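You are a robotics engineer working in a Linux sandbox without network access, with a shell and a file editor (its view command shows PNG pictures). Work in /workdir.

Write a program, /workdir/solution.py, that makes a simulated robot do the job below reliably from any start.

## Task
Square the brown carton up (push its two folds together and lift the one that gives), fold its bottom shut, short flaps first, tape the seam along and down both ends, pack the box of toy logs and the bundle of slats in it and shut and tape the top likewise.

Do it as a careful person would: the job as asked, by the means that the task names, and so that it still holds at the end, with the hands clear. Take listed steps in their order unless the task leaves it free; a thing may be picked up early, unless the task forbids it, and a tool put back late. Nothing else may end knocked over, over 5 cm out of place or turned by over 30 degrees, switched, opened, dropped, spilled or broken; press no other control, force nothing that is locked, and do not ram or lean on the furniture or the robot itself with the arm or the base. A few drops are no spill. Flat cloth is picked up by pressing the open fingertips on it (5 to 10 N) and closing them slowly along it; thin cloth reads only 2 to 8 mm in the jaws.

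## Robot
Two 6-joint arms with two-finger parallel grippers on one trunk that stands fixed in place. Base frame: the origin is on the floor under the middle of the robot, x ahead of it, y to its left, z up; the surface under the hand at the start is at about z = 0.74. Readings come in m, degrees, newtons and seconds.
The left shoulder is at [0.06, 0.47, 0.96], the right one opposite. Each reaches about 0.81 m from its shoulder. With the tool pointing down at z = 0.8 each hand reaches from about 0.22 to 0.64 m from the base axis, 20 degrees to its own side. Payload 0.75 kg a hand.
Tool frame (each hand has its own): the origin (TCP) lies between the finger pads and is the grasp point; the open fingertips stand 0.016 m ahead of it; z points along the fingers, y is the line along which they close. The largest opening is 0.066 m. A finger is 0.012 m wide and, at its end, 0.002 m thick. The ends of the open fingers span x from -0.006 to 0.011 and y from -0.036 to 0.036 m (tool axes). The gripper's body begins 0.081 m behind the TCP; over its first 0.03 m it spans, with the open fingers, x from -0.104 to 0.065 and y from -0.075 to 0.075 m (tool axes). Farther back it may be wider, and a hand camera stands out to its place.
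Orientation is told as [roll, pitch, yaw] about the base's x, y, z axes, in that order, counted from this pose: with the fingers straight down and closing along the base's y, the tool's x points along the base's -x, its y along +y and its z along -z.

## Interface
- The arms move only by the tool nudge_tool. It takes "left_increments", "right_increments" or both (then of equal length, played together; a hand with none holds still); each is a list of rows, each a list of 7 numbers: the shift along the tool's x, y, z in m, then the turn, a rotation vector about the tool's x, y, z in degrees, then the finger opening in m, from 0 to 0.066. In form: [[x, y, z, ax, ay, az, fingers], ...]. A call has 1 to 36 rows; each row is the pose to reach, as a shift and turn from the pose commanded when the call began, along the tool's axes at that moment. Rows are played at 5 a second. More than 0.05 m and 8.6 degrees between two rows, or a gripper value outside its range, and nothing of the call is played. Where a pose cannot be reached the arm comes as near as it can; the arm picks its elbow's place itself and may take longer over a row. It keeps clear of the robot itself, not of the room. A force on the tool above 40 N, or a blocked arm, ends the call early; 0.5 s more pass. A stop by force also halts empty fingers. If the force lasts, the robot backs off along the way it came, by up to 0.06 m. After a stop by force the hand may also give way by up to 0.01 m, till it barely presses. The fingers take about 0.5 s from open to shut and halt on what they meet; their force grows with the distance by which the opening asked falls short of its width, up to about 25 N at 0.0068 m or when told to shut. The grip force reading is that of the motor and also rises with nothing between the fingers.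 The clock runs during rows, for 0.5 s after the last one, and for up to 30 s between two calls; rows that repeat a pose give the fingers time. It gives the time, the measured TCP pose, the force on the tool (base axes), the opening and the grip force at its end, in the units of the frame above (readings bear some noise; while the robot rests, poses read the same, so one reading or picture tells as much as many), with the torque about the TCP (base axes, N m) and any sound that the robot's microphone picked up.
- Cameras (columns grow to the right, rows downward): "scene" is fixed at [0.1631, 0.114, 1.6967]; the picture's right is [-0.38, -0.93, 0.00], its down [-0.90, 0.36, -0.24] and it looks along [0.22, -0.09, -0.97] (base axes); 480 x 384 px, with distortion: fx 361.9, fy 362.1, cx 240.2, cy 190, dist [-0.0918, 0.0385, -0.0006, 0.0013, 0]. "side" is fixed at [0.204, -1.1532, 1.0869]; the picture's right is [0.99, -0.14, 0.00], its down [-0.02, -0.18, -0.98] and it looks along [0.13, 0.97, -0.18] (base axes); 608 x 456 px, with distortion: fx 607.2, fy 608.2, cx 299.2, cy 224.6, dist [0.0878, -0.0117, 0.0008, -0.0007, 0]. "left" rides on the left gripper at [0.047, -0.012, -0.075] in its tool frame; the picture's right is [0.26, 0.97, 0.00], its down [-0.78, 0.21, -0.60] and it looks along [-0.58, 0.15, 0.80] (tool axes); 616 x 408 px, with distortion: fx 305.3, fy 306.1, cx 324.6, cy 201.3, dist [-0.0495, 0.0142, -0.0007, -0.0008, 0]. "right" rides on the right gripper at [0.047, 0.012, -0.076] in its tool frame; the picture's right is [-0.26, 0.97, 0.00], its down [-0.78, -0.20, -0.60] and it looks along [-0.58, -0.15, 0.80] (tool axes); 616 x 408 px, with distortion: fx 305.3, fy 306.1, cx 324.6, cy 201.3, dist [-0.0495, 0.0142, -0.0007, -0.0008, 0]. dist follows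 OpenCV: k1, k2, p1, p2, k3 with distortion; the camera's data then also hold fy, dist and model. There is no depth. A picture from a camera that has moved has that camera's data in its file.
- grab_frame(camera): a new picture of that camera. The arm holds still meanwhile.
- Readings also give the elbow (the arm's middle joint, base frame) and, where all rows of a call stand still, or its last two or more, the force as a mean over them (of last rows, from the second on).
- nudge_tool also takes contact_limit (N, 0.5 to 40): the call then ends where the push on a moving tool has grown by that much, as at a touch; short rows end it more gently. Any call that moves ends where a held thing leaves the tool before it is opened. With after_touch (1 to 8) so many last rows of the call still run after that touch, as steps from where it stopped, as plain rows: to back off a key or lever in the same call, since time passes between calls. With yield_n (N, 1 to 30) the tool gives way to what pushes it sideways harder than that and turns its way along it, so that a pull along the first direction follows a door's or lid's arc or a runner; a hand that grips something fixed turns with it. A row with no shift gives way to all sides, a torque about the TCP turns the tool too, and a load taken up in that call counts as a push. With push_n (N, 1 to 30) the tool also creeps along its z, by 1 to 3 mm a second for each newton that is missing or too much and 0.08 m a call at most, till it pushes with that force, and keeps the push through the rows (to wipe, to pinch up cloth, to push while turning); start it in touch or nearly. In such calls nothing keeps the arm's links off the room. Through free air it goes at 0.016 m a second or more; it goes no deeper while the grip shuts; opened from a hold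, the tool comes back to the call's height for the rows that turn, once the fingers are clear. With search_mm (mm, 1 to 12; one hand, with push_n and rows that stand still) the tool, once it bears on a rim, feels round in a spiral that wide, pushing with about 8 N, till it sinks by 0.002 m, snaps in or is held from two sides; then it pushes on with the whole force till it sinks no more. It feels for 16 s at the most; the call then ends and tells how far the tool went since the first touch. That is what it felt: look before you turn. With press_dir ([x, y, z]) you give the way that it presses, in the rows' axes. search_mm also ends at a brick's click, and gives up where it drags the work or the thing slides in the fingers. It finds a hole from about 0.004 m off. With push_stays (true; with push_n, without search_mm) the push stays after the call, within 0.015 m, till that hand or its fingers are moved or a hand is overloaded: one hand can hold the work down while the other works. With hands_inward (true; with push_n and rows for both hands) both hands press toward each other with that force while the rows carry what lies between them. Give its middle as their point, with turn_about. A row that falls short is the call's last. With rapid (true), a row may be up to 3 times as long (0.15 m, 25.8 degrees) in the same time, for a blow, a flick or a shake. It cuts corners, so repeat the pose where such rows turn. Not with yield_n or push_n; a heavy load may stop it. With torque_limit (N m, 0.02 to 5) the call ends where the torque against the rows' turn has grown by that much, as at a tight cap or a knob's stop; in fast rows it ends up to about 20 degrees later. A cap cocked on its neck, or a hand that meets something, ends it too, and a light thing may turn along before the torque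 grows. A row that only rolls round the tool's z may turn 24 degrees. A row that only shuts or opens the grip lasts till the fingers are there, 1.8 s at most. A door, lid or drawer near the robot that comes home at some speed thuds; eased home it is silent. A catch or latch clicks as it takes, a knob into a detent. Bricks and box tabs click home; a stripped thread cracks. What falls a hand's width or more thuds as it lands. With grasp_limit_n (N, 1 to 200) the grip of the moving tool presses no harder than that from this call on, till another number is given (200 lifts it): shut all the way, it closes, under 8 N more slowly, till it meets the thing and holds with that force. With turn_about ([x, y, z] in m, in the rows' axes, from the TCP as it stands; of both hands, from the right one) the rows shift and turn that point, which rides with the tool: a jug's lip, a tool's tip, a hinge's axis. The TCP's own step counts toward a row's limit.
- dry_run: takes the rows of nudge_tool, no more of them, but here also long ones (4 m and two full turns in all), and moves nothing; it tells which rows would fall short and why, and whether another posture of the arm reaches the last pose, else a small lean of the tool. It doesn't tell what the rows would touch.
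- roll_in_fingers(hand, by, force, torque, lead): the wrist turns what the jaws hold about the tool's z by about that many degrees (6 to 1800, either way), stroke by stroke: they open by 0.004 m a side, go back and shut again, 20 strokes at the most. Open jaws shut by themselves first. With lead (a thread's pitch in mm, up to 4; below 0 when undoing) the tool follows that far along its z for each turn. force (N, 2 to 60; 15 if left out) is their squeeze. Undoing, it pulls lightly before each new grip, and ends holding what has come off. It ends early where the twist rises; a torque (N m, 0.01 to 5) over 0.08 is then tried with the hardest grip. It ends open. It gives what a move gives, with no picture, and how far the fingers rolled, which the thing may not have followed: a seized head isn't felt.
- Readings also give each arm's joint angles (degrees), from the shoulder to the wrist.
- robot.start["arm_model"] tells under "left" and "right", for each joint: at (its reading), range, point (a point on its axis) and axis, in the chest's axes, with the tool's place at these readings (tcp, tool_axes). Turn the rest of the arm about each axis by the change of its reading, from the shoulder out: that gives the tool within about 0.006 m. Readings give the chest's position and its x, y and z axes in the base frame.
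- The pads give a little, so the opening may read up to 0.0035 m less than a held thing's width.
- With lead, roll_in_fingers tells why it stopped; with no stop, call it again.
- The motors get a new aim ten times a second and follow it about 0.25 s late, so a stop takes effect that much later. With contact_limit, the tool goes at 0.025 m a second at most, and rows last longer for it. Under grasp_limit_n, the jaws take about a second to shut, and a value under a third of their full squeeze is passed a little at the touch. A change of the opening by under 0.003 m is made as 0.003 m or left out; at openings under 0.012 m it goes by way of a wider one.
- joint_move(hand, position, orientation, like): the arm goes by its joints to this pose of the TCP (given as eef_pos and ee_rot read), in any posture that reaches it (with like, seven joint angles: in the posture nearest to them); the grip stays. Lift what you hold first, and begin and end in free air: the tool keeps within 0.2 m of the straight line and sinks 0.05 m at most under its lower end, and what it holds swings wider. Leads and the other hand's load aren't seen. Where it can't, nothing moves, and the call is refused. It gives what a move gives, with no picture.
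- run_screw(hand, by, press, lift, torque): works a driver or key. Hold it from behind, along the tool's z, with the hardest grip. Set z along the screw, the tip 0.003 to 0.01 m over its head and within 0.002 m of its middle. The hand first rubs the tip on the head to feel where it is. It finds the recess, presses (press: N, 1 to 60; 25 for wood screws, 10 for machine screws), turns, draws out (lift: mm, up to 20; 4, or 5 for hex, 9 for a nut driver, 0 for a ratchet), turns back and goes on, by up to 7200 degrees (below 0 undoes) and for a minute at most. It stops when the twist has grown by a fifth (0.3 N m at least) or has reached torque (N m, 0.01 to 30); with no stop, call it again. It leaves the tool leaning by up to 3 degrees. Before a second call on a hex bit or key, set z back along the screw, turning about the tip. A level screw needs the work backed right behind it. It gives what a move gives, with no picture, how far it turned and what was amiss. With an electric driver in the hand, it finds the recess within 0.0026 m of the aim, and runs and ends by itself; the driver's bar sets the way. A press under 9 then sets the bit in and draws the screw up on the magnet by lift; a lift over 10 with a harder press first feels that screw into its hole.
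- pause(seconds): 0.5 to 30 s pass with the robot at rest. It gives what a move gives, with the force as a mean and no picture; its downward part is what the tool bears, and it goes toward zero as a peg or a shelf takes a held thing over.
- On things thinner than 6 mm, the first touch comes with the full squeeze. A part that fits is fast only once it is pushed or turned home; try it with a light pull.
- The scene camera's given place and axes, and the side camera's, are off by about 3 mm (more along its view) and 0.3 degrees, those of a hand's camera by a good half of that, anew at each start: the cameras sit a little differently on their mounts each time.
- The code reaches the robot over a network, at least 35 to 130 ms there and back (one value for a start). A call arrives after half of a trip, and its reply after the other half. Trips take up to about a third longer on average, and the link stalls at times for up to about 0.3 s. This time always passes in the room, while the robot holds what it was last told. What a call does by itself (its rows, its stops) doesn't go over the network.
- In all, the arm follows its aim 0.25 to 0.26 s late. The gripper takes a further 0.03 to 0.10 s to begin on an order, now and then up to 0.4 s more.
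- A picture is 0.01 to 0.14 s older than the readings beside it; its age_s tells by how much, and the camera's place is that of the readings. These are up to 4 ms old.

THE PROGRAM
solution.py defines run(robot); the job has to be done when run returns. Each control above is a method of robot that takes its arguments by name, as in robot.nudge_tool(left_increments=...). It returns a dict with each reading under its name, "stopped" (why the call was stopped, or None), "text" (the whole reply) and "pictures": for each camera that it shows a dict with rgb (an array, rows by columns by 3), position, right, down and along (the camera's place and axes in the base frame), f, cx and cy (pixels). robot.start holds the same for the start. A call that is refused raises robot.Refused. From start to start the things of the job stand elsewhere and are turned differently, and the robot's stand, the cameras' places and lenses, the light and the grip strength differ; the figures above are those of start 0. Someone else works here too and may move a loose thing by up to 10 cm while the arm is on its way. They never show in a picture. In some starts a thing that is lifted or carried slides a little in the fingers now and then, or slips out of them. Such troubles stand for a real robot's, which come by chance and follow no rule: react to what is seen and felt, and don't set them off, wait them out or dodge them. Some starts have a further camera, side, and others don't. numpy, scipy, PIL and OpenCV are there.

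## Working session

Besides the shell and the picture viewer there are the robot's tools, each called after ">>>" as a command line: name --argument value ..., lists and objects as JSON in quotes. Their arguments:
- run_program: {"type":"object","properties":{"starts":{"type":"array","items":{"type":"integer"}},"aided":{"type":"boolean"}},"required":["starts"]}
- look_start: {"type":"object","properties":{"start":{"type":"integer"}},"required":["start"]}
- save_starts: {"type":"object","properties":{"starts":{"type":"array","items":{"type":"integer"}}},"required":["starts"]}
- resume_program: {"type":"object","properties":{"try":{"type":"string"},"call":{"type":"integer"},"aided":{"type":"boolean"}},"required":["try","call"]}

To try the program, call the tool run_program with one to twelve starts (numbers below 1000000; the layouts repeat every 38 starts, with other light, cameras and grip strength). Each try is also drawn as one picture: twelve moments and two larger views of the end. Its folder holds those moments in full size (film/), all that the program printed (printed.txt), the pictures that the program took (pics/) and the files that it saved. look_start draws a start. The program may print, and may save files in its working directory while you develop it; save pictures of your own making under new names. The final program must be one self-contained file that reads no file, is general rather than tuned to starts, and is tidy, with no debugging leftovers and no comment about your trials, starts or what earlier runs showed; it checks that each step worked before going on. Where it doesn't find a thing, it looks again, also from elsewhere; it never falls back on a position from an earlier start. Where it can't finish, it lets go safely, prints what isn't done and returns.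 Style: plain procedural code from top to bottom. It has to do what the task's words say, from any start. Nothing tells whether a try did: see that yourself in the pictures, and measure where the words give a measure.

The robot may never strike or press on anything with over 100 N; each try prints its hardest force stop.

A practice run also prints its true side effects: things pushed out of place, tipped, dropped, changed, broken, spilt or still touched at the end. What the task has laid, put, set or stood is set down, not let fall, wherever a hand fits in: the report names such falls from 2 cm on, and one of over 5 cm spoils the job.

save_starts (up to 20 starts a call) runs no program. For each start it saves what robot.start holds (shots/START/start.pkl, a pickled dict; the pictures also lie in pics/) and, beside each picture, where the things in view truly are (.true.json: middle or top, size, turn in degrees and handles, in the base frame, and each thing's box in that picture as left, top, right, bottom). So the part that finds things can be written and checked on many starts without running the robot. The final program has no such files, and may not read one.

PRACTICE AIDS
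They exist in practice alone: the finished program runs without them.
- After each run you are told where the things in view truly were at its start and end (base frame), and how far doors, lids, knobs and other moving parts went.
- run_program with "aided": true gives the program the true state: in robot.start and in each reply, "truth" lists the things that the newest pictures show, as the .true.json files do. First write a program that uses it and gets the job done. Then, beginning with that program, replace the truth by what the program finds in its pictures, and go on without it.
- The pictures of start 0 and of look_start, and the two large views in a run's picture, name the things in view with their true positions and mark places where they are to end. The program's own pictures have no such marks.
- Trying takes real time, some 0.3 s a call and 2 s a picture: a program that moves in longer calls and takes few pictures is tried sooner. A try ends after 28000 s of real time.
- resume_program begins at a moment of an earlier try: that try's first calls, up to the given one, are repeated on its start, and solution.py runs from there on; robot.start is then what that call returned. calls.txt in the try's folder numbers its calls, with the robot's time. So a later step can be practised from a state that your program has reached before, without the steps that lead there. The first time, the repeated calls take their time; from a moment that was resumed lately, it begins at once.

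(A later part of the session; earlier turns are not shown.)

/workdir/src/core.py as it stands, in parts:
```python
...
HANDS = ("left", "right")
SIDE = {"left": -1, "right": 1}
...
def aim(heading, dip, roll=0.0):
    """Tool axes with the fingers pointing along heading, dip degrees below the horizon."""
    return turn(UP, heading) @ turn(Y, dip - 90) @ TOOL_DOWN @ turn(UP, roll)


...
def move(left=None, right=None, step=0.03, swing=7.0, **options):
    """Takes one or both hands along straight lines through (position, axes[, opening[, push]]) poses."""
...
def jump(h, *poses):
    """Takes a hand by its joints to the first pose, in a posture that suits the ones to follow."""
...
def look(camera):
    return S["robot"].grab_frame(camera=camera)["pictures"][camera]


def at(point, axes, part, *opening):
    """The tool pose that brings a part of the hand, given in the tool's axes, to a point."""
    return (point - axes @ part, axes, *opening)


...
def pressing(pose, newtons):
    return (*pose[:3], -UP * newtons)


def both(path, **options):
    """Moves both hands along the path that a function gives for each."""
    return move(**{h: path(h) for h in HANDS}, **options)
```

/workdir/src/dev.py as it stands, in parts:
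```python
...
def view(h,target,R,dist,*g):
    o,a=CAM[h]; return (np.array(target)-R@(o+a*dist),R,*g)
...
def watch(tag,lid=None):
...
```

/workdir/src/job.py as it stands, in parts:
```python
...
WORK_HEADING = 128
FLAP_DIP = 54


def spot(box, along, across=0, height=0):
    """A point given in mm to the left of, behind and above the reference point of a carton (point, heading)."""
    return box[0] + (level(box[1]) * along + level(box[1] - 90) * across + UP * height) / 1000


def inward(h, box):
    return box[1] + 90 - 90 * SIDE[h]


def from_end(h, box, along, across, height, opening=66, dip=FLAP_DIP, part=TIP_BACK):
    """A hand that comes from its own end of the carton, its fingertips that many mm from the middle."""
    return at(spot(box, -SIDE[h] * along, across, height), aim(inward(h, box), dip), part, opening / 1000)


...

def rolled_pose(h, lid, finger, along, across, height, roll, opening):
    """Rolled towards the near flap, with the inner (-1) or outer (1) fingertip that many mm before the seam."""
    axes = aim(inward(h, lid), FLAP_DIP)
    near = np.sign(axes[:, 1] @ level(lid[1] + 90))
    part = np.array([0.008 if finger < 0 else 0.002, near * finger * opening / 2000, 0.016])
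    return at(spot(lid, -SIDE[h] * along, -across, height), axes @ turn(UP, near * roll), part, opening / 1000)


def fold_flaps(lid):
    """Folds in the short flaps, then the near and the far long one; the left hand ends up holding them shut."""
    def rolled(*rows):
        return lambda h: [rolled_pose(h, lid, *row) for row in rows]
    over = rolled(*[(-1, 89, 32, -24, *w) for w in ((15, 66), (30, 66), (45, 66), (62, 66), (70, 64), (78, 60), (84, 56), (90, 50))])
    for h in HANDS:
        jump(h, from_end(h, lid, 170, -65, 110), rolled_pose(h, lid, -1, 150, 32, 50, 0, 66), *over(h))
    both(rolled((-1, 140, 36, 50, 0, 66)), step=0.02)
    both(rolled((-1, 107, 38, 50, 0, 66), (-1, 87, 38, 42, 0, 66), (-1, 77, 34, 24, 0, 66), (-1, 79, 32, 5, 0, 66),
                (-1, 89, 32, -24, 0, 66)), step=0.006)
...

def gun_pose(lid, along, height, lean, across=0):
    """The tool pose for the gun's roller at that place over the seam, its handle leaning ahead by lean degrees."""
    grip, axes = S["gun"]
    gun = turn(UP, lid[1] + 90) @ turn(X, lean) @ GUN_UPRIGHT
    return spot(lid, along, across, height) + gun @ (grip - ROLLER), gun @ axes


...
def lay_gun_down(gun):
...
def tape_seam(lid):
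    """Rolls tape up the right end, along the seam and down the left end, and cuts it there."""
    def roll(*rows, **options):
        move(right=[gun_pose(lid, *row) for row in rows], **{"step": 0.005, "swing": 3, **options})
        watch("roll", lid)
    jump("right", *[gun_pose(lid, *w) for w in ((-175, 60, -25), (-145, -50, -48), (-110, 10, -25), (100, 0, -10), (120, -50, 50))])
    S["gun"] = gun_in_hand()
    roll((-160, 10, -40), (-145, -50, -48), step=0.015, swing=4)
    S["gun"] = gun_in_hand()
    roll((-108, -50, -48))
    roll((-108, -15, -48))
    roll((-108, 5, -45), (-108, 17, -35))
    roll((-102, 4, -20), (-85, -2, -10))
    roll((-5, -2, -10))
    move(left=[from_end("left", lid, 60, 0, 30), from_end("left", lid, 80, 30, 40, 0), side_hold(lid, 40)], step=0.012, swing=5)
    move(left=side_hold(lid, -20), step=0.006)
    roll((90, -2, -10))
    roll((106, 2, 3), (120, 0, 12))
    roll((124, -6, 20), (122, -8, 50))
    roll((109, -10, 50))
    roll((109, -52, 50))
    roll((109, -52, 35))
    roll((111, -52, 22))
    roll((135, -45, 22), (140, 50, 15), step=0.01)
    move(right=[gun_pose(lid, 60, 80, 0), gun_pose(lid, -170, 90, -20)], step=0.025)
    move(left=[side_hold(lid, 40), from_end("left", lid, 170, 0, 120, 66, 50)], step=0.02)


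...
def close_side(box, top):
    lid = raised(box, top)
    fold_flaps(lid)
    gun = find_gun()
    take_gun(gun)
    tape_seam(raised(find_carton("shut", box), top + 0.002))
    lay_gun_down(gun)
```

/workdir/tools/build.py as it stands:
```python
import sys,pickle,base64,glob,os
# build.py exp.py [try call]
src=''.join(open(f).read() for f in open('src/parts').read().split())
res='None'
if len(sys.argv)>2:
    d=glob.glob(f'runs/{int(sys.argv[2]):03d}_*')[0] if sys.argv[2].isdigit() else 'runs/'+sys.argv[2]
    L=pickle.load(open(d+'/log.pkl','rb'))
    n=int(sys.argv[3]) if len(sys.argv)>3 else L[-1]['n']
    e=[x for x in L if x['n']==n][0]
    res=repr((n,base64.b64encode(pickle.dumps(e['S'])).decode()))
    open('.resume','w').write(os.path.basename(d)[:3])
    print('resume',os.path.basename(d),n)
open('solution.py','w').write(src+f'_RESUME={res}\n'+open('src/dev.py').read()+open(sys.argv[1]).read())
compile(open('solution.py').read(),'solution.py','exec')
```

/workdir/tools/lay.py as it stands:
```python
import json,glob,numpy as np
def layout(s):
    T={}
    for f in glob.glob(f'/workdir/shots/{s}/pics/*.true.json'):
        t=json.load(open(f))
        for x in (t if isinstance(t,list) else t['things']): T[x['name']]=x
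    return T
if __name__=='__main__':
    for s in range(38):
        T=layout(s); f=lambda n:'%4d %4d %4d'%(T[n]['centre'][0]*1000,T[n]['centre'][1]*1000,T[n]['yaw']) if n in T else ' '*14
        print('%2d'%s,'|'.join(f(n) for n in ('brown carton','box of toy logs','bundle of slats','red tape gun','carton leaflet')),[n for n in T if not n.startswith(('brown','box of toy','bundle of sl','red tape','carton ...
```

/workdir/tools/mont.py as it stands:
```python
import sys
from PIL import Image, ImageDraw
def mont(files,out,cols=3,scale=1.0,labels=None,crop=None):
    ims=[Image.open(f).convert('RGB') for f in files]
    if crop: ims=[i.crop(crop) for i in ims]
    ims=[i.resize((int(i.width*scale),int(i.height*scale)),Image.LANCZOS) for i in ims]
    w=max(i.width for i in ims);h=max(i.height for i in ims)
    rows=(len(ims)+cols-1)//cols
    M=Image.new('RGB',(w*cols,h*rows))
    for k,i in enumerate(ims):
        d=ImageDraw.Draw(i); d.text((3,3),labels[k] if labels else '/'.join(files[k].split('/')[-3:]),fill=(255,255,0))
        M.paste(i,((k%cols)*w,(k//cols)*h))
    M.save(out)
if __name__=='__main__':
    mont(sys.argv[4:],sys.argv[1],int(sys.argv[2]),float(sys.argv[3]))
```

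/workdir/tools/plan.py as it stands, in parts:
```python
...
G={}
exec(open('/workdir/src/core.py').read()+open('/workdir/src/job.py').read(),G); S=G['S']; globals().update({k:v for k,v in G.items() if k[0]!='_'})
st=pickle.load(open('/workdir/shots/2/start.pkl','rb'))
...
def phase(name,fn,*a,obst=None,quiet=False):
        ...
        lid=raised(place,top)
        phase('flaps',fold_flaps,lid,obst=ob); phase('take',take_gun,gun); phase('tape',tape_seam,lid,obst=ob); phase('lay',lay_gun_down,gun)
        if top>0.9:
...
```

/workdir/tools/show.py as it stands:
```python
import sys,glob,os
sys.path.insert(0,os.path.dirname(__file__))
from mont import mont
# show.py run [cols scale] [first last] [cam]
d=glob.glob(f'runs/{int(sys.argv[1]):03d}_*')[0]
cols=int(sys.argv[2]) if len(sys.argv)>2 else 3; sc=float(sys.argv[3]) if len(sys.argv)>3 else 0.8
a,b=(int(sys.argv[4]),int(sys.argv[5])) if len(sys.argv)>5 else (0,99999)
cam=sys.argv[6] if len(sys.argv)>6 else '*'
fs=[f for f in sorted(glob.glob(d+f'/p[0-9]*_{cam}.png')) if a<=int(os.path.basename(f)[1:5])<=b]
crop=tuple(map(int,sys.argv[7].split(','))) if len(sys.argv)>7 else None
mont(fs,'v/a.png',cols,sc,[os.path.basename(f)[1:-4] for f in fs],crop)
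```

```bash
cd /workdir && python3 - <<'E'
s=open('src/job.py').read()
a=s.index("def rolled_pose("); b=s.index("def gun_pose(")
s=s[:a]+'''def astride(h, lid, finger, along, across, height, roll, opening, newtons=0, dip=45):
    """A hand astride the long flap on its left, placed by its inner (-1) or outer (1) fingertip."""
    part = np.array([0.008 if finger < 0 else 0.002, finger * opening / 2000, 0.016])
    point = spot(lid, -SIDE[h] * along, -SIDE[h] * across, height)
    return pressing(at(point, aim(inward(h, lid), dip, roll), part, opening / 1000), newtons)


def fold_short_flaps(lid, depth):
    """Pushes each short flap in with two fingertips, which also keeps the carton square."""
    def path(*rows):
        return lambda h: [pressing(from_end(h, lid, along, 0, z, 56), newtons) for along, z, newtons in rows]
    for h in HANDS:
        jump(h, *path((170, 110, 0), (135, 50, 0))(h), astride(h, lid, -1, 89, 32, -10, 90, 66))
    both(path((135, 50, 0)), step=0.02)
    both(path((107, 50, 0), (87, 42, 0), (77, 24, 1), (77, 5, 4), (82, -depth, 7)), step=0.006)
    watch("short")
    both(path((82, 10, 0), (100, 35, 0), (135, 50, 0)), step=0.012)


def fold_long_flaps(lid):
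    """One finger of each hand keeps a short flap down while the other rolls a long flap over it."""
    def path(finger, *rows):
        return lambda h: [astride(h, lid, finger, *row) for row in rows]
    both(path(-1, (135, 34, 50, 0, 66), (100, 34, 40, 0, 66), (86, 32, 24, 15, 66)), step=0.015)
    both(path(-1, (86, 32, 5, 25, 66, 2), (89, 32, -10, 30, 66, 10), (89, 32, -10, 40, 66, 20)), step=0.006)
    watch("pressed")
    both(path(-1, (89, 32, -8, 55, 66, 22), (89, 32, -7, 65, 66, 22), (89, 32, -6, 75, 62, 22), (89, 32, -6, 90, 52, 22)),
         step=0.003, swing=3)
    watch("rolled")
    for h in HANDS[::-1]:
        move(**{h: path(1, (53, 33, 28, 90, 48, 9, 55), (55, 34, 27, 90, 48, 6, 65), (58, 34, 26, 90, 54, 6, 72),
                        (62, 35, 24, 90, 66, 6, 74))(h)}, step=0.004, swing=3)
        watch("out")
        move(**{h: astride(h, lid, 1, 62, 34, 2, 90, 66, 14, 74)}, step=0.005)
        watch("down")
    move(left=[astride("left", lid, 1, 62, 36, 45, 90, 66, 0, 74), astride("left", lid, 1, 70, 36, 75, 90, 66, 0, 65),
               from_end("left", lid, 70, 12, 75, dip=50), from_end("left", lid, 60, 12, 50, dip=50)], step=0.015)
    move(left=[from_end("left", lid, 58, 10, 25, dip=50), pressing(from_end("left", lid, 58, 3, 2, dip=50), 14)], step=0.006)
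    move(right=[astride("right", lid, 1, 62, 34, 30, 90, 66, 0, 74), astride("right", lid, 1, 160, 32, 100, 90, 66, 0, 60)], step=0.015)
    watch("shut")


'''+s[b:]
s=s.replace("FLAP_DIP = 54\n","").replace("dip=FLAP_DIP","dip=45")
s=s.replace("    fold_flaps(lid)\n","    fold_short_flaps(lid, 12 if top > 0.87 else 3)\n    fold_long_flaps(lid)\n")
open('src/job.py','w').write(s)
p=open('tools/plan.py').read()
p=p.replace("phase('flaps',fold_flaps,lid,obst=ob);","phase('short',fold_short_flaps,lid,12,obst=ob); phase('long',fold_long_flaps,lid,obst=ob);")
open('tools/plan.py','w').write(p)
E
cat > exp/f7.py <<'E'
def experiment():
    global WATCH
    WATCH='side'
    close_side((np.array([0.364,-0.132,0.74]),131),0.902)
E
python3 tools/build.py exp/f7.py 42 28 && python3 tools/fake.py | tail -8;  python3 tools/plan.py 0.37 -0.12 131 0.6 | cut -c1-220
```

```text
resume 042_start2 28
fake time 132 ok
left [ 50.   5.  59. -41.  21. -76.] [ 75.  43. 101.  38.  66.  53.]
right [  -9.  -23.   55. -143.   13. -151.] [ 93.  35. 145.  84. 111.  63.]
square    t 33 | l span496 room[24 97 67 56] q5min36 z787 SLATS17 | r span518 room[ 31 127  64  74] q5min38 z820 jump r [ -34  -17   47   16  -35 -132] 
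stand     t 23 | l span391 room[ 33 106  44 127] q5min24 z797 deck18 | r span479 room[27 81 32 73] q5min71 z805 ROLL7 jump l [   9  -10   15 -127  -81  104] 
short     t 13 | l span468 room[ 42 131  91 119] q5min21 z914 deck155 | r span561 room[ 33 131  16  52] q5min86 z914 jump r [   7   15  -36  -31   25 -116] 
long      t 32 | l span542 room[ 35 137  56  98] q5min18 z924 deck175 | r span537 room[ 37 131  24  48] q5min72 z924 
take      t 14 | r span523 room[45 25 23 21] q5min12 z765 fast r 22 
tape      t 65 | l span547 room[ 28 134  67 104] q5min24 z915 deck225 | r span576 room[ 27 109  32 122] q5min42 z929 deck142 jump r [-22  33 -38  71  11 107] 
lay       t 11 | r span263 room[39 19 77 57] q5min19 z734 
turn      t 28 | l span426 room[31 46 35 56] q5min27 z784 deck-46 | r span562 room[14 85 15 40] q5min72 z801 ROLL3 jump l [   5    5   16  106  -74 -116] jump r [-14  59 -83 122  91 -15] 
splay     t 17 | l span565 room[ 25 160  72 150] q5min38 z903 deck226 | r span518 room[ 45 134  24  51] q5min62 z903 jump l [ -14    3   -8 -139   79  -36] jump r [   2  -15   24  -11  -13 -186] 
logs      t  1 | l span412 room[ 68 160  83 150] q5min41 z1032 deck226  FAIL the left hand can't reach [0.399 0.262 0.92 ] and go on from there
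slats     t  1 | l span412 room[ 68 160  83 150] q5min41 z1032 deck226  FAIL the left hand can't reach [0.494 0.205 0.906] and go on from there
short     t 13 | l span455 room[ 34 105 101  92] q5min15 z842 deck83 | r span540 room[ 27 130  25  46] q5min79 z842 
long      t 32 | l span522 room[ 30 112  68  98] q5min10 z852 deck103 | r span513 room[ 32 130  35  42] q5min61 z852 
take      t 14 | r span501 room[42 25 23 21] q5min12 z765 fast r 22 
tape      t 65 | l span531 room[ 22 128  76  96] q5min13 z843 deck153 | r span557 room[ 24 105  38 112] q5min29 z857 deck70 fast l 25 
lay       t 11 | r span263 room[39 19 77 57] q5min19 z734 
```

>>> resume_program --try "042_start2" --call 28 --aided true

```text
start 2: the program ran to its end; ended at 197 s after 70 calls; force stops 0; side effects: none; picture: runs/050_start2/film.png
truly, at the start (base frame, m): brown carton middle [0.437, -0.01, 0.742], turned -90.0 degrees; box of toy logs middle [0.446, 0.238, 0.761], turned 2.0 degrees; brown carton inside top [0.397, -0.01, 0.813], turned -90.0 degrees; bundle of slats middle [0.542, 0.18, 0.755], turned 0.0 degrees; brown carton front bottom flap middle [0.356, -0.01, 0.742], turned to 0.0 degrees (shut 90.0, open 0.0); brown carton left bottom flap middle [0.36, 0.025, 0.748], turned to 0.0 degrees (shut 90.0, open 0.0); brown carton back bottom flap middle [0.356, -0.15, 0.751], turned to 0.0 degrees (shut 90.0, open 0.0); brown carton left wall middle [0.437, 0.025, 0.748], turned to 2.0 degrees (shut 90.0, open 0.0); brown carton back wall middle [0.437, -0.15, 0.751], turned to 178.0 degrees (shut 90.0, open 0.0); brown carton left top flap middle [0.514, 0.025, 0.748], turned to 0.0 degrees (shut 90.0, open 0.0); brown carton front top flap middle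 [0.518, -0.01, 0.742], turned to 0.0 degrees (shut 90.0, open 0.0); brown carton back top flap middle [0.518, -0.15, 0.751], turned to 0.0 degrees (shut 90.0, open 0.0); red tape gun middle [0.456, -0.364, 0.769], turned 0.0 degrees; carton leaflet middle [0.741, -0.08, 0.873], turned -90.0 degrees
truly, at the end (base frame, m): brown carton middle [0.302, -0.179, 0.856], turned -51.0 degrees; box of toy logs middle [0.446, 0.238, 0.761], turned 2.0 degrees; brown carton inside top [0.358, -0.134, 0.896], turned -51.0 degrees; bundle of slats middle [0.542, 0.18, 0.755], turned 0.0 degrees; brown carton left bottom flap middle [0.313, -0.077, 0.898], turned to 89.9 degrees (shut 90.0, open 0.0); brown carton right wall middle [0.424, -0.216, 0.856], turned to 90.9 degrees (shut 90.0, open 0.0); brown carton right bottom flap middle [0.401, -0.189, 0.898], turned to 89.9 degrees (shut 90.0, open 0.0); brown carton left wall middle [0.29, -0.05, 0.856], turned to 90.9 degrees (shut 90.0, open 0.0); red tape gun middle [0.457, -0.363, 0.769], turned -2.0 degrees; brown carton back bottom flap middle [0.384, -0.11, 0.902], turned to 90.2 degrees (shut 90.0, open 0.0); brown carton front bottom flap middle [0.33, -0.157, 0.902], turned to 90.2 degrees (shut 90.0, open 0.0); brown carton right top flap middle [0.424, -0.216, 0.779], turned to -0.0 degrees (shut 90.0, open 0.0); brown carton back wall middle [0.412, -0.087, 0.856], turned to 89.1 degrees (shut 90.0, open 0.0); brown carton left top flap middle [0.29, -0.05, 0.779], turned to -0.0 degrees (shut 90.0, open 0.0); brown carton front top flap middle [0.303, -0.179, 0.775], turned to 1.4 degrees (shut 90.0, open 0.0); brown carton back top flap middle [0.412, -0.087, 0.775], turned to -0.3 degrees (shut 90.0, open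 0.0)
truly, parts that move: brown carton front bottom flap turns from 90 (shut) to 0 (open) degrees: 0 at the start, 0 to 90.4 on the way, 90.2 at the end; brown carton left bottom flap turns from 90 (shut) to 0 (open) degrees: 0 at the start, 0 to 125.7 on the way, 89.9 at the end; brown carton back bottom flap turns from 90 (shut) to 0 (open) degrees: 0 at the start, 0 to 90.3 on the way, 90.2 at the end; brown carton left wall turns from 90 (shut) to 0 (open) degrees: 2 at the start, 2 to 91.3 on the way, 90.9 at the end; brown carton back wall turns from 90 (shut) to 0 (open) degrees: 178 at the start, 88.7 to 178 on the way, 89.1 at the end; brown carton left top flap turns from 90 (shut) to 0 (open) degrees: 0 at the start, 0 to 0 on the way, -0 at the end; brown carton front top flap turns from 90 (shut) to 0 (open) degrees: 0 at the start, -2.7 to 1.4 on the way, 1.4 at the end; brown carton back top flap turns from 90 (shut) to 0 (open) degrees: 0 at the start, -1.2 to 4.4 on the way, -0.3 at the end
```

```bash
cd /workdir && cut -c1-230 runs/050_start2/log.txt
```

```text
#29 t59 | l [249  3 1035] e[0 3 6] a1.1 F[-2 8 -3] w64.3
#30 t61 | r [478 -265 1037] e[-1 -1 8] a0.7 F[-11 -2 -3] w66.1
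#31 t63 | l [271 -26 969] e[-1 0 0] a0.2 F[-2 9 0] w55.3 | r [457 -237 968] e[1 1 -1] a0.3 F[14 3 0] w55.4
#32 t68 | l [306 -67 901] e[0 -1 -6] a0.3 F[2 -5 11] w55.3 | r [418 -196 903] e[-3 2 -4] a0.6 F[1 3 8] w55.4
  pic 33 short rb=117 lb=126 bb=0 fb=1 lw=89 | C[ 362 -132  856] y132
#34 t71 | l [272 -26 968] e[0 0 -1] a0.1 F[4 -10  0] w55.3 | r [456 -238 969] e[0 0 0] a0.3 F[-13 -2 -2] w55.4
#35 t74 | l [354 -27 948] e[0 0 -1] a0.1 F[-4 10 -1] w66.1 | r [373 -238 947] e[-1 -1 -2] a0.1 F[6 1 3] w65.5
#36 t76 | l [349 -38 923] e[-1 -2 0] a2.5 F[-5 9 22] w64.4 | r [377 -226 921] e[-1 1 -1] a2.2 F[-7 -1 18] w64.6
  pic 37 pressed rb=115 lb=116 fb=6 bb=1 ft=1 lw=88 | C[ 362 -132  856] y132
#38 t81 | l [327 -57 922] e[-2 -2 -4] a0.9 F[1 -3 25] w48.8 | r [393 -206 919] e[-7 3 -6] a1.8 F[-9 2 20] w49.1
  pic 39 rolled rb=112 lb=113 fb=66 bb=66 ft=-2 bt=4 lw=91 | C[ 362 -131  856] y129
#40 t85 | r [399 -225 930] e[-4 3 -2] a1.0 F[7 7 5] w66.1
  pic 41 out lb=113 rb=88 bb=66 fb=65 bt=4 ft=-2 lw=91 | C[ 362 -131  856] y129
#42 t86 | r [402 -225 908] e[-2 2 -2] a0.9 F[6 2 24] w66.1
  pic 43 down lb=113 bb=66 ft=-2 bt=4 lw=91 | C[ 362 -131  856] y128
#44 t90 | l [329 -34 930] e[4 3 -2] a0.5 F[8 -14  4] w66.1
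  pic 45 out bb=62 ft=-3 bt=4 lw=91 | C[ 362 -131  856] y128
#46 t91 | l [324 -37 909] e[0 0 -1] a0.5 F[-1 2 23] w65.9
  pic 47 down bt=4 ft=-2 lw=91 | C[ 362 -131  856] y128
#48 t98 | l [332 -75 970] e[1 1 0] a0.1 F[-5 10 -1] w66.1
#49 t101 | l [329 -81 922] e[3 3 0] a0.5 F[-2 6 26] w66.1
#50 t103 | r [470 -301 1001] e[0 -1 1] a0.4 F[-13 -2 -3] w65.9
  pic 51 shut ft=1 lw=91 | C[ 358 -134  856] y128
#53 t105 | r [403 -419 1020] e[3 1 0] a0.1 F[11 -2 1] w65.9
#54 t107 | r [400 -382 955] e[2 0 -3] a0.7 F[8 3 0] w65.9
#55 t111 | r [399 -382 758] e[1 0 0] a0.2 F[-6 -1 6] w65.9
#56 t113 | r [400 -381 758] e[2 1 0] a0.5 F[-6 -2 6] w21.8
#57 t115 | r [398 -382 857] e[0 0 -1] a0.6 F[1 0 -7] w21.8
#58 t117 | r [399 -382 1056] e[1 0 -2] a0.4 F[2  0 -10] w21.8
  find shut lw=91 | C[ 357 -135  856] y128
#60 t121 | r [549 -354 1119] e[3 0 -8] a1.1 F[13 -2 0] w21.8
  gun pry 0.1 piv -13.3 [35  5 -7]
#62 t124 | r [561 -379 957] e[1 0 0] a0.6 F[2 -1 -1] w21.8
  pic 63 roller [-148   -1  -54] read [-146    1  -52] lean -47 pry 0 piv 0 bt=-1 lw=91 | C[ 357 -135  856] y128
  gun pry 0.5 piv 0.1 [35  4 -8]
#65 t127 | r [541 -357 959] e[3 -8 2] a2.1 F[15 -6 -7] w21.8
  pic 66 roller [-120    1  -55] read [-120    0  -54] lean -46 pry 0 piv -0 bt=-1 lw=91 | C[ 357 -135  856] y128
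#67 t129 | r [540 -355 992] e[2 -5 0] a2.0 F[2 -2 -11] w22.1 heard: rip
  pic 68 roller [-121    2  -28] read [-116    0  -20] lean -44 pry 3 piv -0 bt=-1 lw=91 | C[ 357 -135  856] y128
#69 t133 | r [521 -327 1061] e[0 1 0] a0.3 F[5 -1 -7] w22.0
  pic 70 roller [-111    3   13] read [-108    2   17] lean -33 pry 2 piv -0 bt=-1 lw=91 | C[ 357 -135  856] y128
#71 t138 | r [460 -253 1103] e[-1 0 14] a2.2 F[8 1 6] w21.8 heard: rip, rip
  pic 72 roller [-79   0  14] read [-82   7  12] lean -12 pry -1 piv 2 bt=-1 lw=91 | C[ 357 -135  856] y128
#73 t141 | r [411 -191 1103] e[0 0 14] a2.4 F[8 3 7] w21.8 heard: rip, rip, rip
  pic 74 roller [ 2  2 15] read [-2  8 13] lean -12 pry -1 piv 2 bt=-1 lw=91 | C[ 357 -135  856] y128
#75 t145 | l [380 -68 961] e[0 1 0] a0.1 F[-10 11 -2] w0.0
#76 t148 | l [383 -70 922] e[3 -2 20] a2.1 F[3 1 18] w0.0
#77 t152 | r [354 -115 1102] e[2 1 13] a2.6 F[-4 -7 0] w21.8 heard: rip, rip, rip
  pic 78 roller [100   3  14] read [95  9 12] lean -13 pry -1 piv 2 bt=-1 lw=91 | C[ 356 -136  856] y128
#79 t158 | r [286 -33 1102] e[0 1 -3] a0.4 F[-3 -11 -9] w22.1
  pic 80 roller [130  -4  -2] read [121   0  -3] lean 9 pry -3 piv 1 bt=-1 lw=91 | C[ 356 -136  856] y128
#81 t164 | r [208  63 1050] e[0 -1 -2] a0.6 F[2 -18 -8] w22.0
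  pic 82 roller [130  -4 -14] read [122  -2 -11] lean 47 pry -2 piv 0 bt=-1 lw=91 | C[ 356 -136  856] y128
#83 t165 | r [214  57 1052] e[-3 2 1] a1.5 F[-2 22 -1] w22.0
  pic 84 roller [123   1 -15] read [116   2 -12] lean 47 pry -2 piv 0 bt=-1 lw=91 | C[ 356 -136  856] y128
#85 t168 | r [214  56 1009] e[-3 2 0] a1.2 F[-3 4 0] w22.1
  pic 86 roller [124   0 -58] read [115   0 -54] lean 46 pry -3 piv -0 bt=-1 lw=91 | C[ 357 -136  856] y129
#87 t170 | r [240  22 1039] e[-5 3 3] a1.6 F[-2 17 -2] w22.1 heard: snap
  pic 88 roller [128   0 -53] read [119   1 -51] lean 31 pry -3 piv 0 bt=-1 lw=91 | C[ 357 -136  856] y128
#89 t173 | r [263  -9 1058] e[-7 5 9] a2.8 F[-2 15 2] w22.1
  pic 90 roller [138   0 -46] read [127   3 -44] lean 16 pry -3 piv 1 bt=-1 lw=91 | C[ 357 -136  856] y128
#91 t176 | r [267 -10 1154] e[0 0 0] a0.3 F[-1 1 -9] w22.1
  pic 92 roller [149   0  49] read [139   0  50] lean 12 pry -3 piv 0 bt=-1 lw=91 | C[ 357 -136  856] y128
#93 t181 | r [533 -345 1164] e[0 0 -3] a0.4 F[-11  1 -12] w21.8
#94 t185 | l [250  1 1041] e[1 0 0] a0.2 F[4 -9 0] w66.1
#95 t189 | r [399 -376 1009] e[2 1 -3] a0.7 F[8 4 -2] w21.8
#96 t191 | r [397 -377 813] e[0 1 2] a0.2 F[-2 -1 2] w21.8
#97 t194 | r [397 -377 763] e[0 0 0] a0.5 F[-4 -2 4] w21.8
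#98 t197 | r [397 -379 961] e[0 -1 -1] a0.5 F[1 -2 -6] w66.1
```

```bash
cd /workdir && ls runs/050_start2/ runs/050_start2/film | head -60 | tr '\n' ' '; python3 tools/show.py 50 4 0.9 62 93 side 230,110,520,380
```

```text
runs/050_start2/: calls.txt film film.png log.pkl log.txt p0033_side.json p0033_side.png p0037_side.json p0037_side.png p0039_side.json p0039_side.png p0041_side.json p0041_side.png p0043_side.json p0043_side.png p0045_side.json p0045_side.png p0047_side.json p0047_side.png p0051_side.json p0051_side.png p0052_scene.json p0052_scene.png p0059_scene.json p0059_scene.png p0061_scene.json p0061_scene.png p0063_side.json p0063_side.png p0064_scene.json p0064_scene.png p0066_side.json p0066_side.png p0068_side.json p0068_side.png p0070_side.json p0070_side.png p0072_side.json p0072_side.png p0074_side.json p0074_side.png p0078_side.json p0078_side.png p0080_side.json p0080_side.png p0082_side.json p0082_side.png p0084_side.json p0084_side.png p0086_side.json p0086_side.png p0088_side.json p0088_side.png p0090_side.json p0090_side.png p0092_side.json p0092_side.png pics printed.txt 
```

View /workdir/v/a.png

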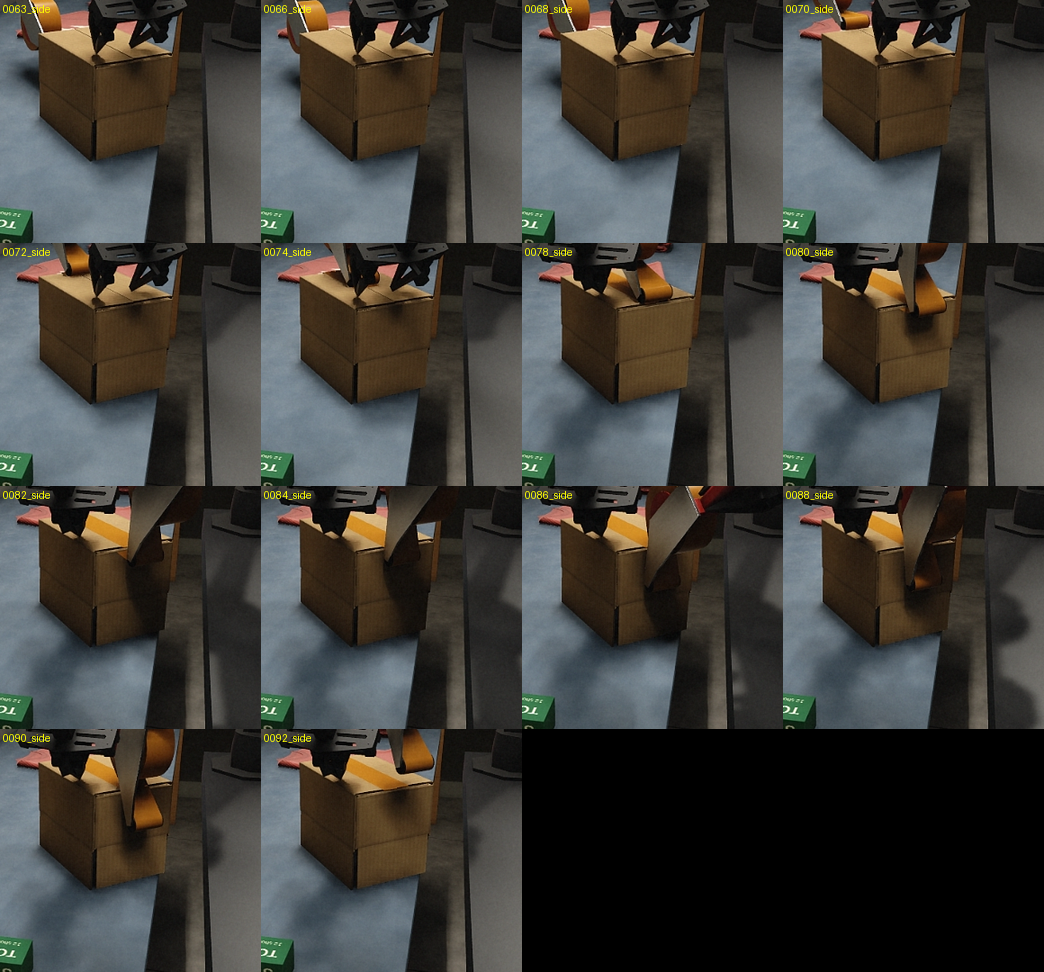

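```bash
cd /workdir && ls runs/050_start2/film; python3 tools/show.py 50 3 2.6 80 93 side 330,120,470,260
```

```text
00_57s.png
01_63s.png
02_76s.png
03_90s.png
04_103s.png
05_111s.png
06_117s.png
07_124s.png
08_141s.png
09_164s.png
10_185s.png
11_197s.png
```

View /workdir/v/a.png

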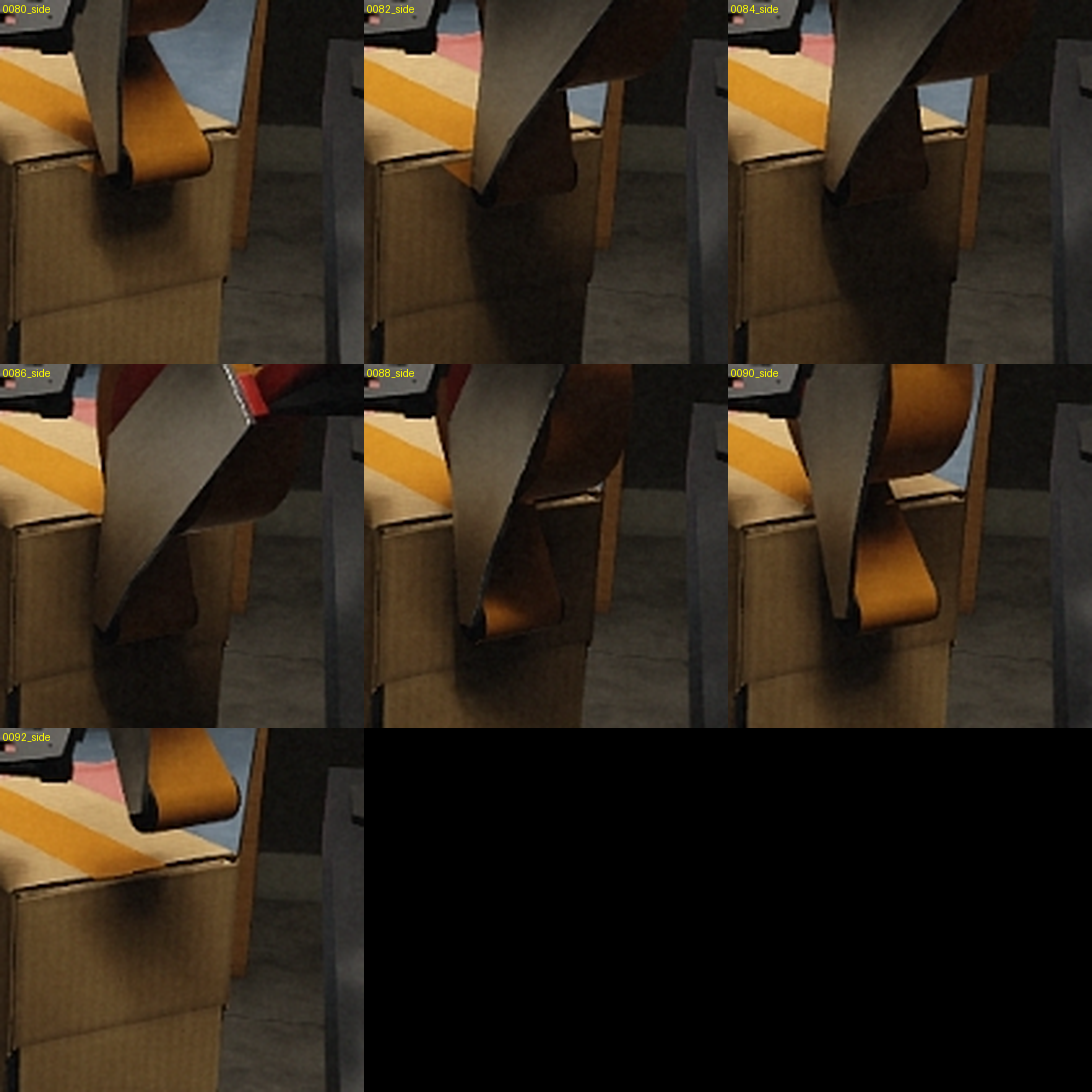

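```bash
cd /workdir && python3 - <<'E'
s=open('src/job.py').read()
a=s.index("    roll((106, 2, 3), (120, 0, 12))"); b=s.index("    roll((135, -45, 22)")
s=s[:a]+'''    roll((106, 0, 0), (116, -2, 10))
    roll((114, -8, 25), (108, -8, 58))
    roll((98, -10, 58))
    roll((98, -52, 58))
    roll((100, -52, 45))
    roll((105, -52, 30))
'''+s[b:]
s=s.replace("(120, -50, 50))])","(98, -52, 58))])").replace("roll((135, -45, 22), (140, 50, 15), step=0.01)","roll((135, -45, 25), (140, 50, 15), step=0.01)")
open('src/job.py','w').write(s)
d=open('src/dev.py').read()
d+='''
def inspect(lid):
    for h in HANDS:
        R=aim(inward(h,lid),35); pose=view(h,spot(lid,-SIDE[h]*109,0,-25),R,0.17)
        jump(h,pose); look(h)
'''
open('src/dev.py','w').write(d)
E
cat > exp/f7.py <<'E'
def experiment():
    global WATCH
    WATCH='side'
    lid=(np.array([0.357,-0.135,0.904]),128)
    tape_seam(lid)
    lay_gun_down((np.array([0.362,-0.382,0.769]),0))
    inspect(lid)
E
python3 tools/build.py exp/f7.py 50 59 && python3 tools/fake.py | tail -8;  for a in "0.37 -0.12 131" "0.36 -0.13 126" "0.41 -0.13 128" "0.405 -0.095 128"; do python3 tools/plan.py $a 0.6 | grep tape| cut -c1-220; done
```

```text
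resume 050_start2 59
fake time 79 ok
right [ -11.  -20.   66. -143.   15. -147.] [ 93.  43. 145.  86.  95.  61.]
left [ 50.   4.  57. -20. -25. -70.] [ 78.  44. 122.  58.  60.  30.]
tape      t 65 | l span547 room[ 28 134  67 104] q5min24 z915 deck225 | r span579 room[ 22 107  29 122] q5min42 z929 deck111 jump r [-22  33 -38  71  11 107] 
tape      t 65 | l span531 room[ 22 128  76  96] q5min13 z843 deck153 | r span566 room[ 17 105  34 112] q5min29 z857 deck39 fast l 25 
tape      t 65 | l span561 room[ 25 134  62 102] q5min23 z915 deck225 | r span597 room[ 14 106  23 118] q5min42 z929 deck111 jump r [-25  25 -28  72   8 106] 
tape      t 65 | l span546 room[ 19 129  71  95] q5min12 z843 deck153 | r span584 room[ 12 102  28 107] q5min28 z857 deck39 fast l 25 
tape      t 66 | l span588 room[ 18 136  55 106] q5min26 z915 deck297 | r span586 room[ 19 106  31 125] q5min43 z929 deck111 jump r [-24  38 -44  70  11 110] 
tape      t 68 | l span574 room[ 12 132  65  99] q5min15 z843 deck221 | r span572 room[ 15 106  35 116] q5min30 z857 deck39 
tape      t 38 | l span561 room[ 25 133  60  99] q5min22 z915 | r span538 room[ 31 108  49 126] q5min44 z929 deck388 jump r [-20  37 -43  69   7 112]  FAIL the right hand can't reach [0.266 0.101 1.038] None
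tape      t 38 | l span546 room[ 19 128  69  91] q5min11 z843 | r span516 room[ 25 104  55 116] q5min31 z857 deck316 fast l 30  FAIL the right hand can't reach [0.256 0.114 0.955] None
```

>>> resume_program --try "050_start2" --call 59 --aided true

```text
start 2: the program ran to its end; ended at 202 s after 43 calls; force stops 0; side effects: none; picture: runs/051_start2/film.png
truly, at the start (base frame, m): brown carton middle [0.437, -0.01, 0.742], turned -90.0 degrees; box of toy logs middle [0.446, 0.238, 0.761], turned 2.0 degrees; brown carton inside top [0.397, -0.01, 0.813], turned -90.0 degrees; bundle of slats middle [0.542, 0.18, 0.755], turned 0.0 degrees; brown carton front bottom flap middle [0.356, -0.01, 0.742], turned to 0.0 degrees (shut 90.0, open 0.0); brown carton left bottom flap middle [0.36, 0.025, 0.748], turned to 0.0 degrees (shut 90.0, open 0.0); brown carton back bottom flap middle [0.356, -0.15, 0.751], turned to 0.0 degrees (shut 90.0, open 0.0); brown carton left wall middle [0.437, 0.025, 0.748], turned to 2.0 degrees (shut 90.0, open 0.0); brown carton back wall middle [0.437, -0.15, 0.751], turned to 178.0 degrees (shut 90.0, open 0.0); brown carton left top flap middle [0.514, 0.025, 0.748], turned to 0.0 degrees (shut 90.0, open 0.0); brown carton front top flap middle [0.518, -0.01, 0.742], turned to 0.0 degrees (shut 90.0, open 0.0); brown carton back top flap middle [0.518, -0.15, 0.751], turned to 0.0 degrees (shut 90.0, open 0.0); red tape gun middle [0.456, -0.364, 0.769], turned 0.0 degrees; carton leaflet middle [0.741, -0.08, 0.873], turned -90.0 degrees
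truly, at the end (base frame, m): brown carton middle [0.302, -0.179, 0.856], turned -51.0 degrees; box of toy logs middle [0.446, 0.238, 0.761], turned 2.0 degrees; brown carton inside top [0.358, -0.134, 0.896], turned -51.0 degrees; bundle of slats middle [0.542, 0.18, 0.755], turned 0.0 degrees; brown carton left wall middle [0.289, -0.05, 0.856], turned to 90.9 degrees (shut 90.0, open 0.0); brown carton right wall middle [0.425, -0.215, 0.856], turned to 90.9 degrees (shut 90.0, open 0.0); brown carton left bottom flap middle [0.313, -0.077, 0.898], turned to 89.9 degrees (shut 90.0, open 0.0); brown carton right bottom flap middle [0.402, -0.188, 0.898], turned to 89.9 degrees (shut 90.0, open 0.0); brown carton left top flap middle [0.289, -0.05, 0.779], turned to -0.0 degrees (shut 90.0, open 0.0); brown carton right top flap middle [0.425, -0.215, 0.779], turned to -0.0 degrees (shut 90.0, open 0.0); red tape gun middle [0.458, -0.361, 0.769], turned -1.0 degrees; brown carton front bottom flap middle [0.33, -0.157, 0.902], turned to 90.2 degrees (shut 90.0, open 0.0); brown carton back bottom flap middle [0.384, -0.109, 0.902], turned to 90.2 degrees (shut 90.0, open 0.0); brown carton back wall middle [0.412, -0.086, 0.856], turned to 89.1 degrees (shut 90.0, open 0.0); brown carton front top flap middle [0.303, -0.179, 0.775], turned to 1.3 degrees (shut 90.0, open 0.0); brown carton back top flap middle [0.412, -0.086, 0.775], turned to -0.2 degrees (shut 90.0, open 0.0)
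truly, parts that move: brown carton front bottom flap turns from 90 (shut) to 0 (open) degrees: 0 at the start, 0 to 90.4 on the way, 90.2 at the end; brown carton left bottom flap turns from 90 (shut) to 0 (open) degrees: 0 at the start, 0 to 125.7 on the way, 89.9 at the end; brown carton back bottom flap turns from 90 (shut) to 0 (open) degrees: 0 at the start, 0 to 90.3 on the way, 90.2 at the end; brown carton left wall turns from 90 (shut) to 0 (open) degrees: 2 at the start, 2 to 91.3 on the way, 90.9 at the end; brown carton back wall turns from 90 (shut) to 0 (open) degrees: 178 at the start, 88.7 to 178 on the way, 89.1 at the end; brown carton left top flap turns from 90 (shut) to 0 (open) degrees: 0 at the start, 0 to 0 on the way, -0 at the end; brown carton front top flap turns from 90 (shut) to 0 (open) degrees: 0 at the start, -2.7 to 2.2 on the way, 1.3 at the end; brown carton back top flap turns from 90 (shut) to 0 (open) degrees: 0 at the start, -1.2 to 4.4 on the way, -0.2 at the end
```

```bash
cd /workdir && cut -c1-230 runs/051_start2/log.txt | tail -32; ls runs/051_start2/*_left.png runs/051_start2/*_right.png; python3 -c "
import sys,glob; sys.path.insert(0,'tools')
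from mont import mont
mont(sorted(glob.glob('runs/051_start2/*_left.png')+glob.glob('runs/051_start2/*_right.png')),'v/a.png',2,0.9)"
```

```text
#69 t132 | r [519 -329 1062] e[0 0 2] a0.5 F[7 -1 -6] w22.0 heard: rip
  pic 70 roller [-111    1   14] read [-108    2   19] lean -34 pry 1 piv 0 bt=-1 lw=91 | C[ 357 -135  856] y128
#71 t137 | r [459 -254 1103] e[-1 0 14] a2.1 F[8 2 6] w21.8 heard: rip
  pic 72 roller [-80  -1  14] read [-82   6  13] lean -11 pry -0 piv 2 bt=-1 lw=91 | C[ 357 -135  856] y128
#73 t141 | r [410 -192 1103] e[-1 -1 14] a2.5 F[5 1 3] w21.8 heard: rip, rip, rip
  pic 74 roller [ 3 -1 15] read [-2  7 13] lean -12 pry -2 piv 2 bt=-1 lw=91 | C[ 357 -135  856] y128
#75 t145 | l [380 -68 961] e[0 1 0] a0.2 F[-10 11 -1] w0.0
#76 t148 | l [383 -71 922] e[3 -2 20] a2.1 F[2 1 19] w0.0
#77 t152 | r [353 -115 1102] e[1 1 13] a2.4 F[-2 -7 1] w21.8 heard: rip, rip, rip
  pic 78 roller [99  0 14] read [95  8 13] lean -13 pry -1 piv 2 bt=-1 lw=91 | C[ 356 -136  856] y128
#79 t157 | r [294 -41 1100] e[0 1 -3] a0.1 F[-2 -11 -9] w22.1
  pic 80 roller [124  -4  -4] read [117   0  -5] lean 8 pry -2 piv 1 bt=-1 lw=91 | C[ 356 -136  856] y128
#81 t164 | r [202  71 1031] e[-4 1 -2] a1.2 F[0 -18 -8] w22.3
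  pic 82 roller [123  -7 -19] read [114  -2 -13] lean 53 pry -3 piv 1 bt=-1 lw=91 | C[ 356 -136  856] y128
#83 t166 | r [206  65 1033] e[-6 3 2] a2.0 F[-4 25 -3] w22.9
  pic 84 roller [124  -4 -24] read [108   0 -12] lean 50 pry -6 piv 1 bt=-1 lw=91 | C[ 357 -136  856] y128
#85 t168 | r [207 65 987] e[-5 2 -2] a2.0 F[-2 -4 -1] w23.0 heard: rip
  pic 86 roller [123  -4 -72] read [107   1 -58] lean 50 pry -6 piv 1 bt=-1 lw=91 | C[ 358 -136  856] y129
#87 t171 | r [229  39 1021] e[-3 2 3] a1.5 F[-2 20 -3] w23.0
  pic 88 roller [125  -4 -61] read [107   0 -52] lean 38 pry -6 piv 1 bt=-1 lw=91 | C[ 358 -136  856] y129
#89 t173 | r [252  7 1048] e[-6 3 7] a2.0 F[-2 16 0] w23.0
  pic 90 roller [137  -3 -52] read [116   2 -47] lean 22 pry -6 piv 1 bt=-1 lw=91 | C[ 358 -136  856] y128
#91 t176 | r [268  -9 1155] e[0 0 1] a0.3 F[0  1 -10] w22.7 heard: snap
  pic 92 roller [158   1  49] read [140   1  51] lean 10 pry -5 piv -0 bt=-1 lw=91 | C[ 358 -136  856] y128
#93 t181 | r [532 -346 1163] e[0 -1 -3] a0.3 F[-12  0 -11] w21.8
#94 t185 | l [251  2 1042] e[1 0 1] a0.4 F[4 -10  2] w66.1
#95 t189 | r [400 -376 1009] e[3 2 -3] a0.6 F[9 5 -3] w21.8
#96 t191 | r [397 -377 813] e[-1 1 1] a0.3 F[-4 -2 1] w21.8
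#97 t194 | r [397 -378 763] e[-1 0 -1] a0.4 F[-5 0 4] w21.8
#98 t197 | r [397 -377 961] e[0 1 0] a0.7 F[0 -1 -5] w66.1
#99 t199 | l [232  1 883] e[1 -4 11] a1.7 F[0 -2 3] w66.1
#101 t202 | r [461 -291 878] e[-1 0 6] a0.7 F[-12  0  1] w66.1
runs/051_start2/p0100_left.png
runs/051_start2/p0102_right.png
```

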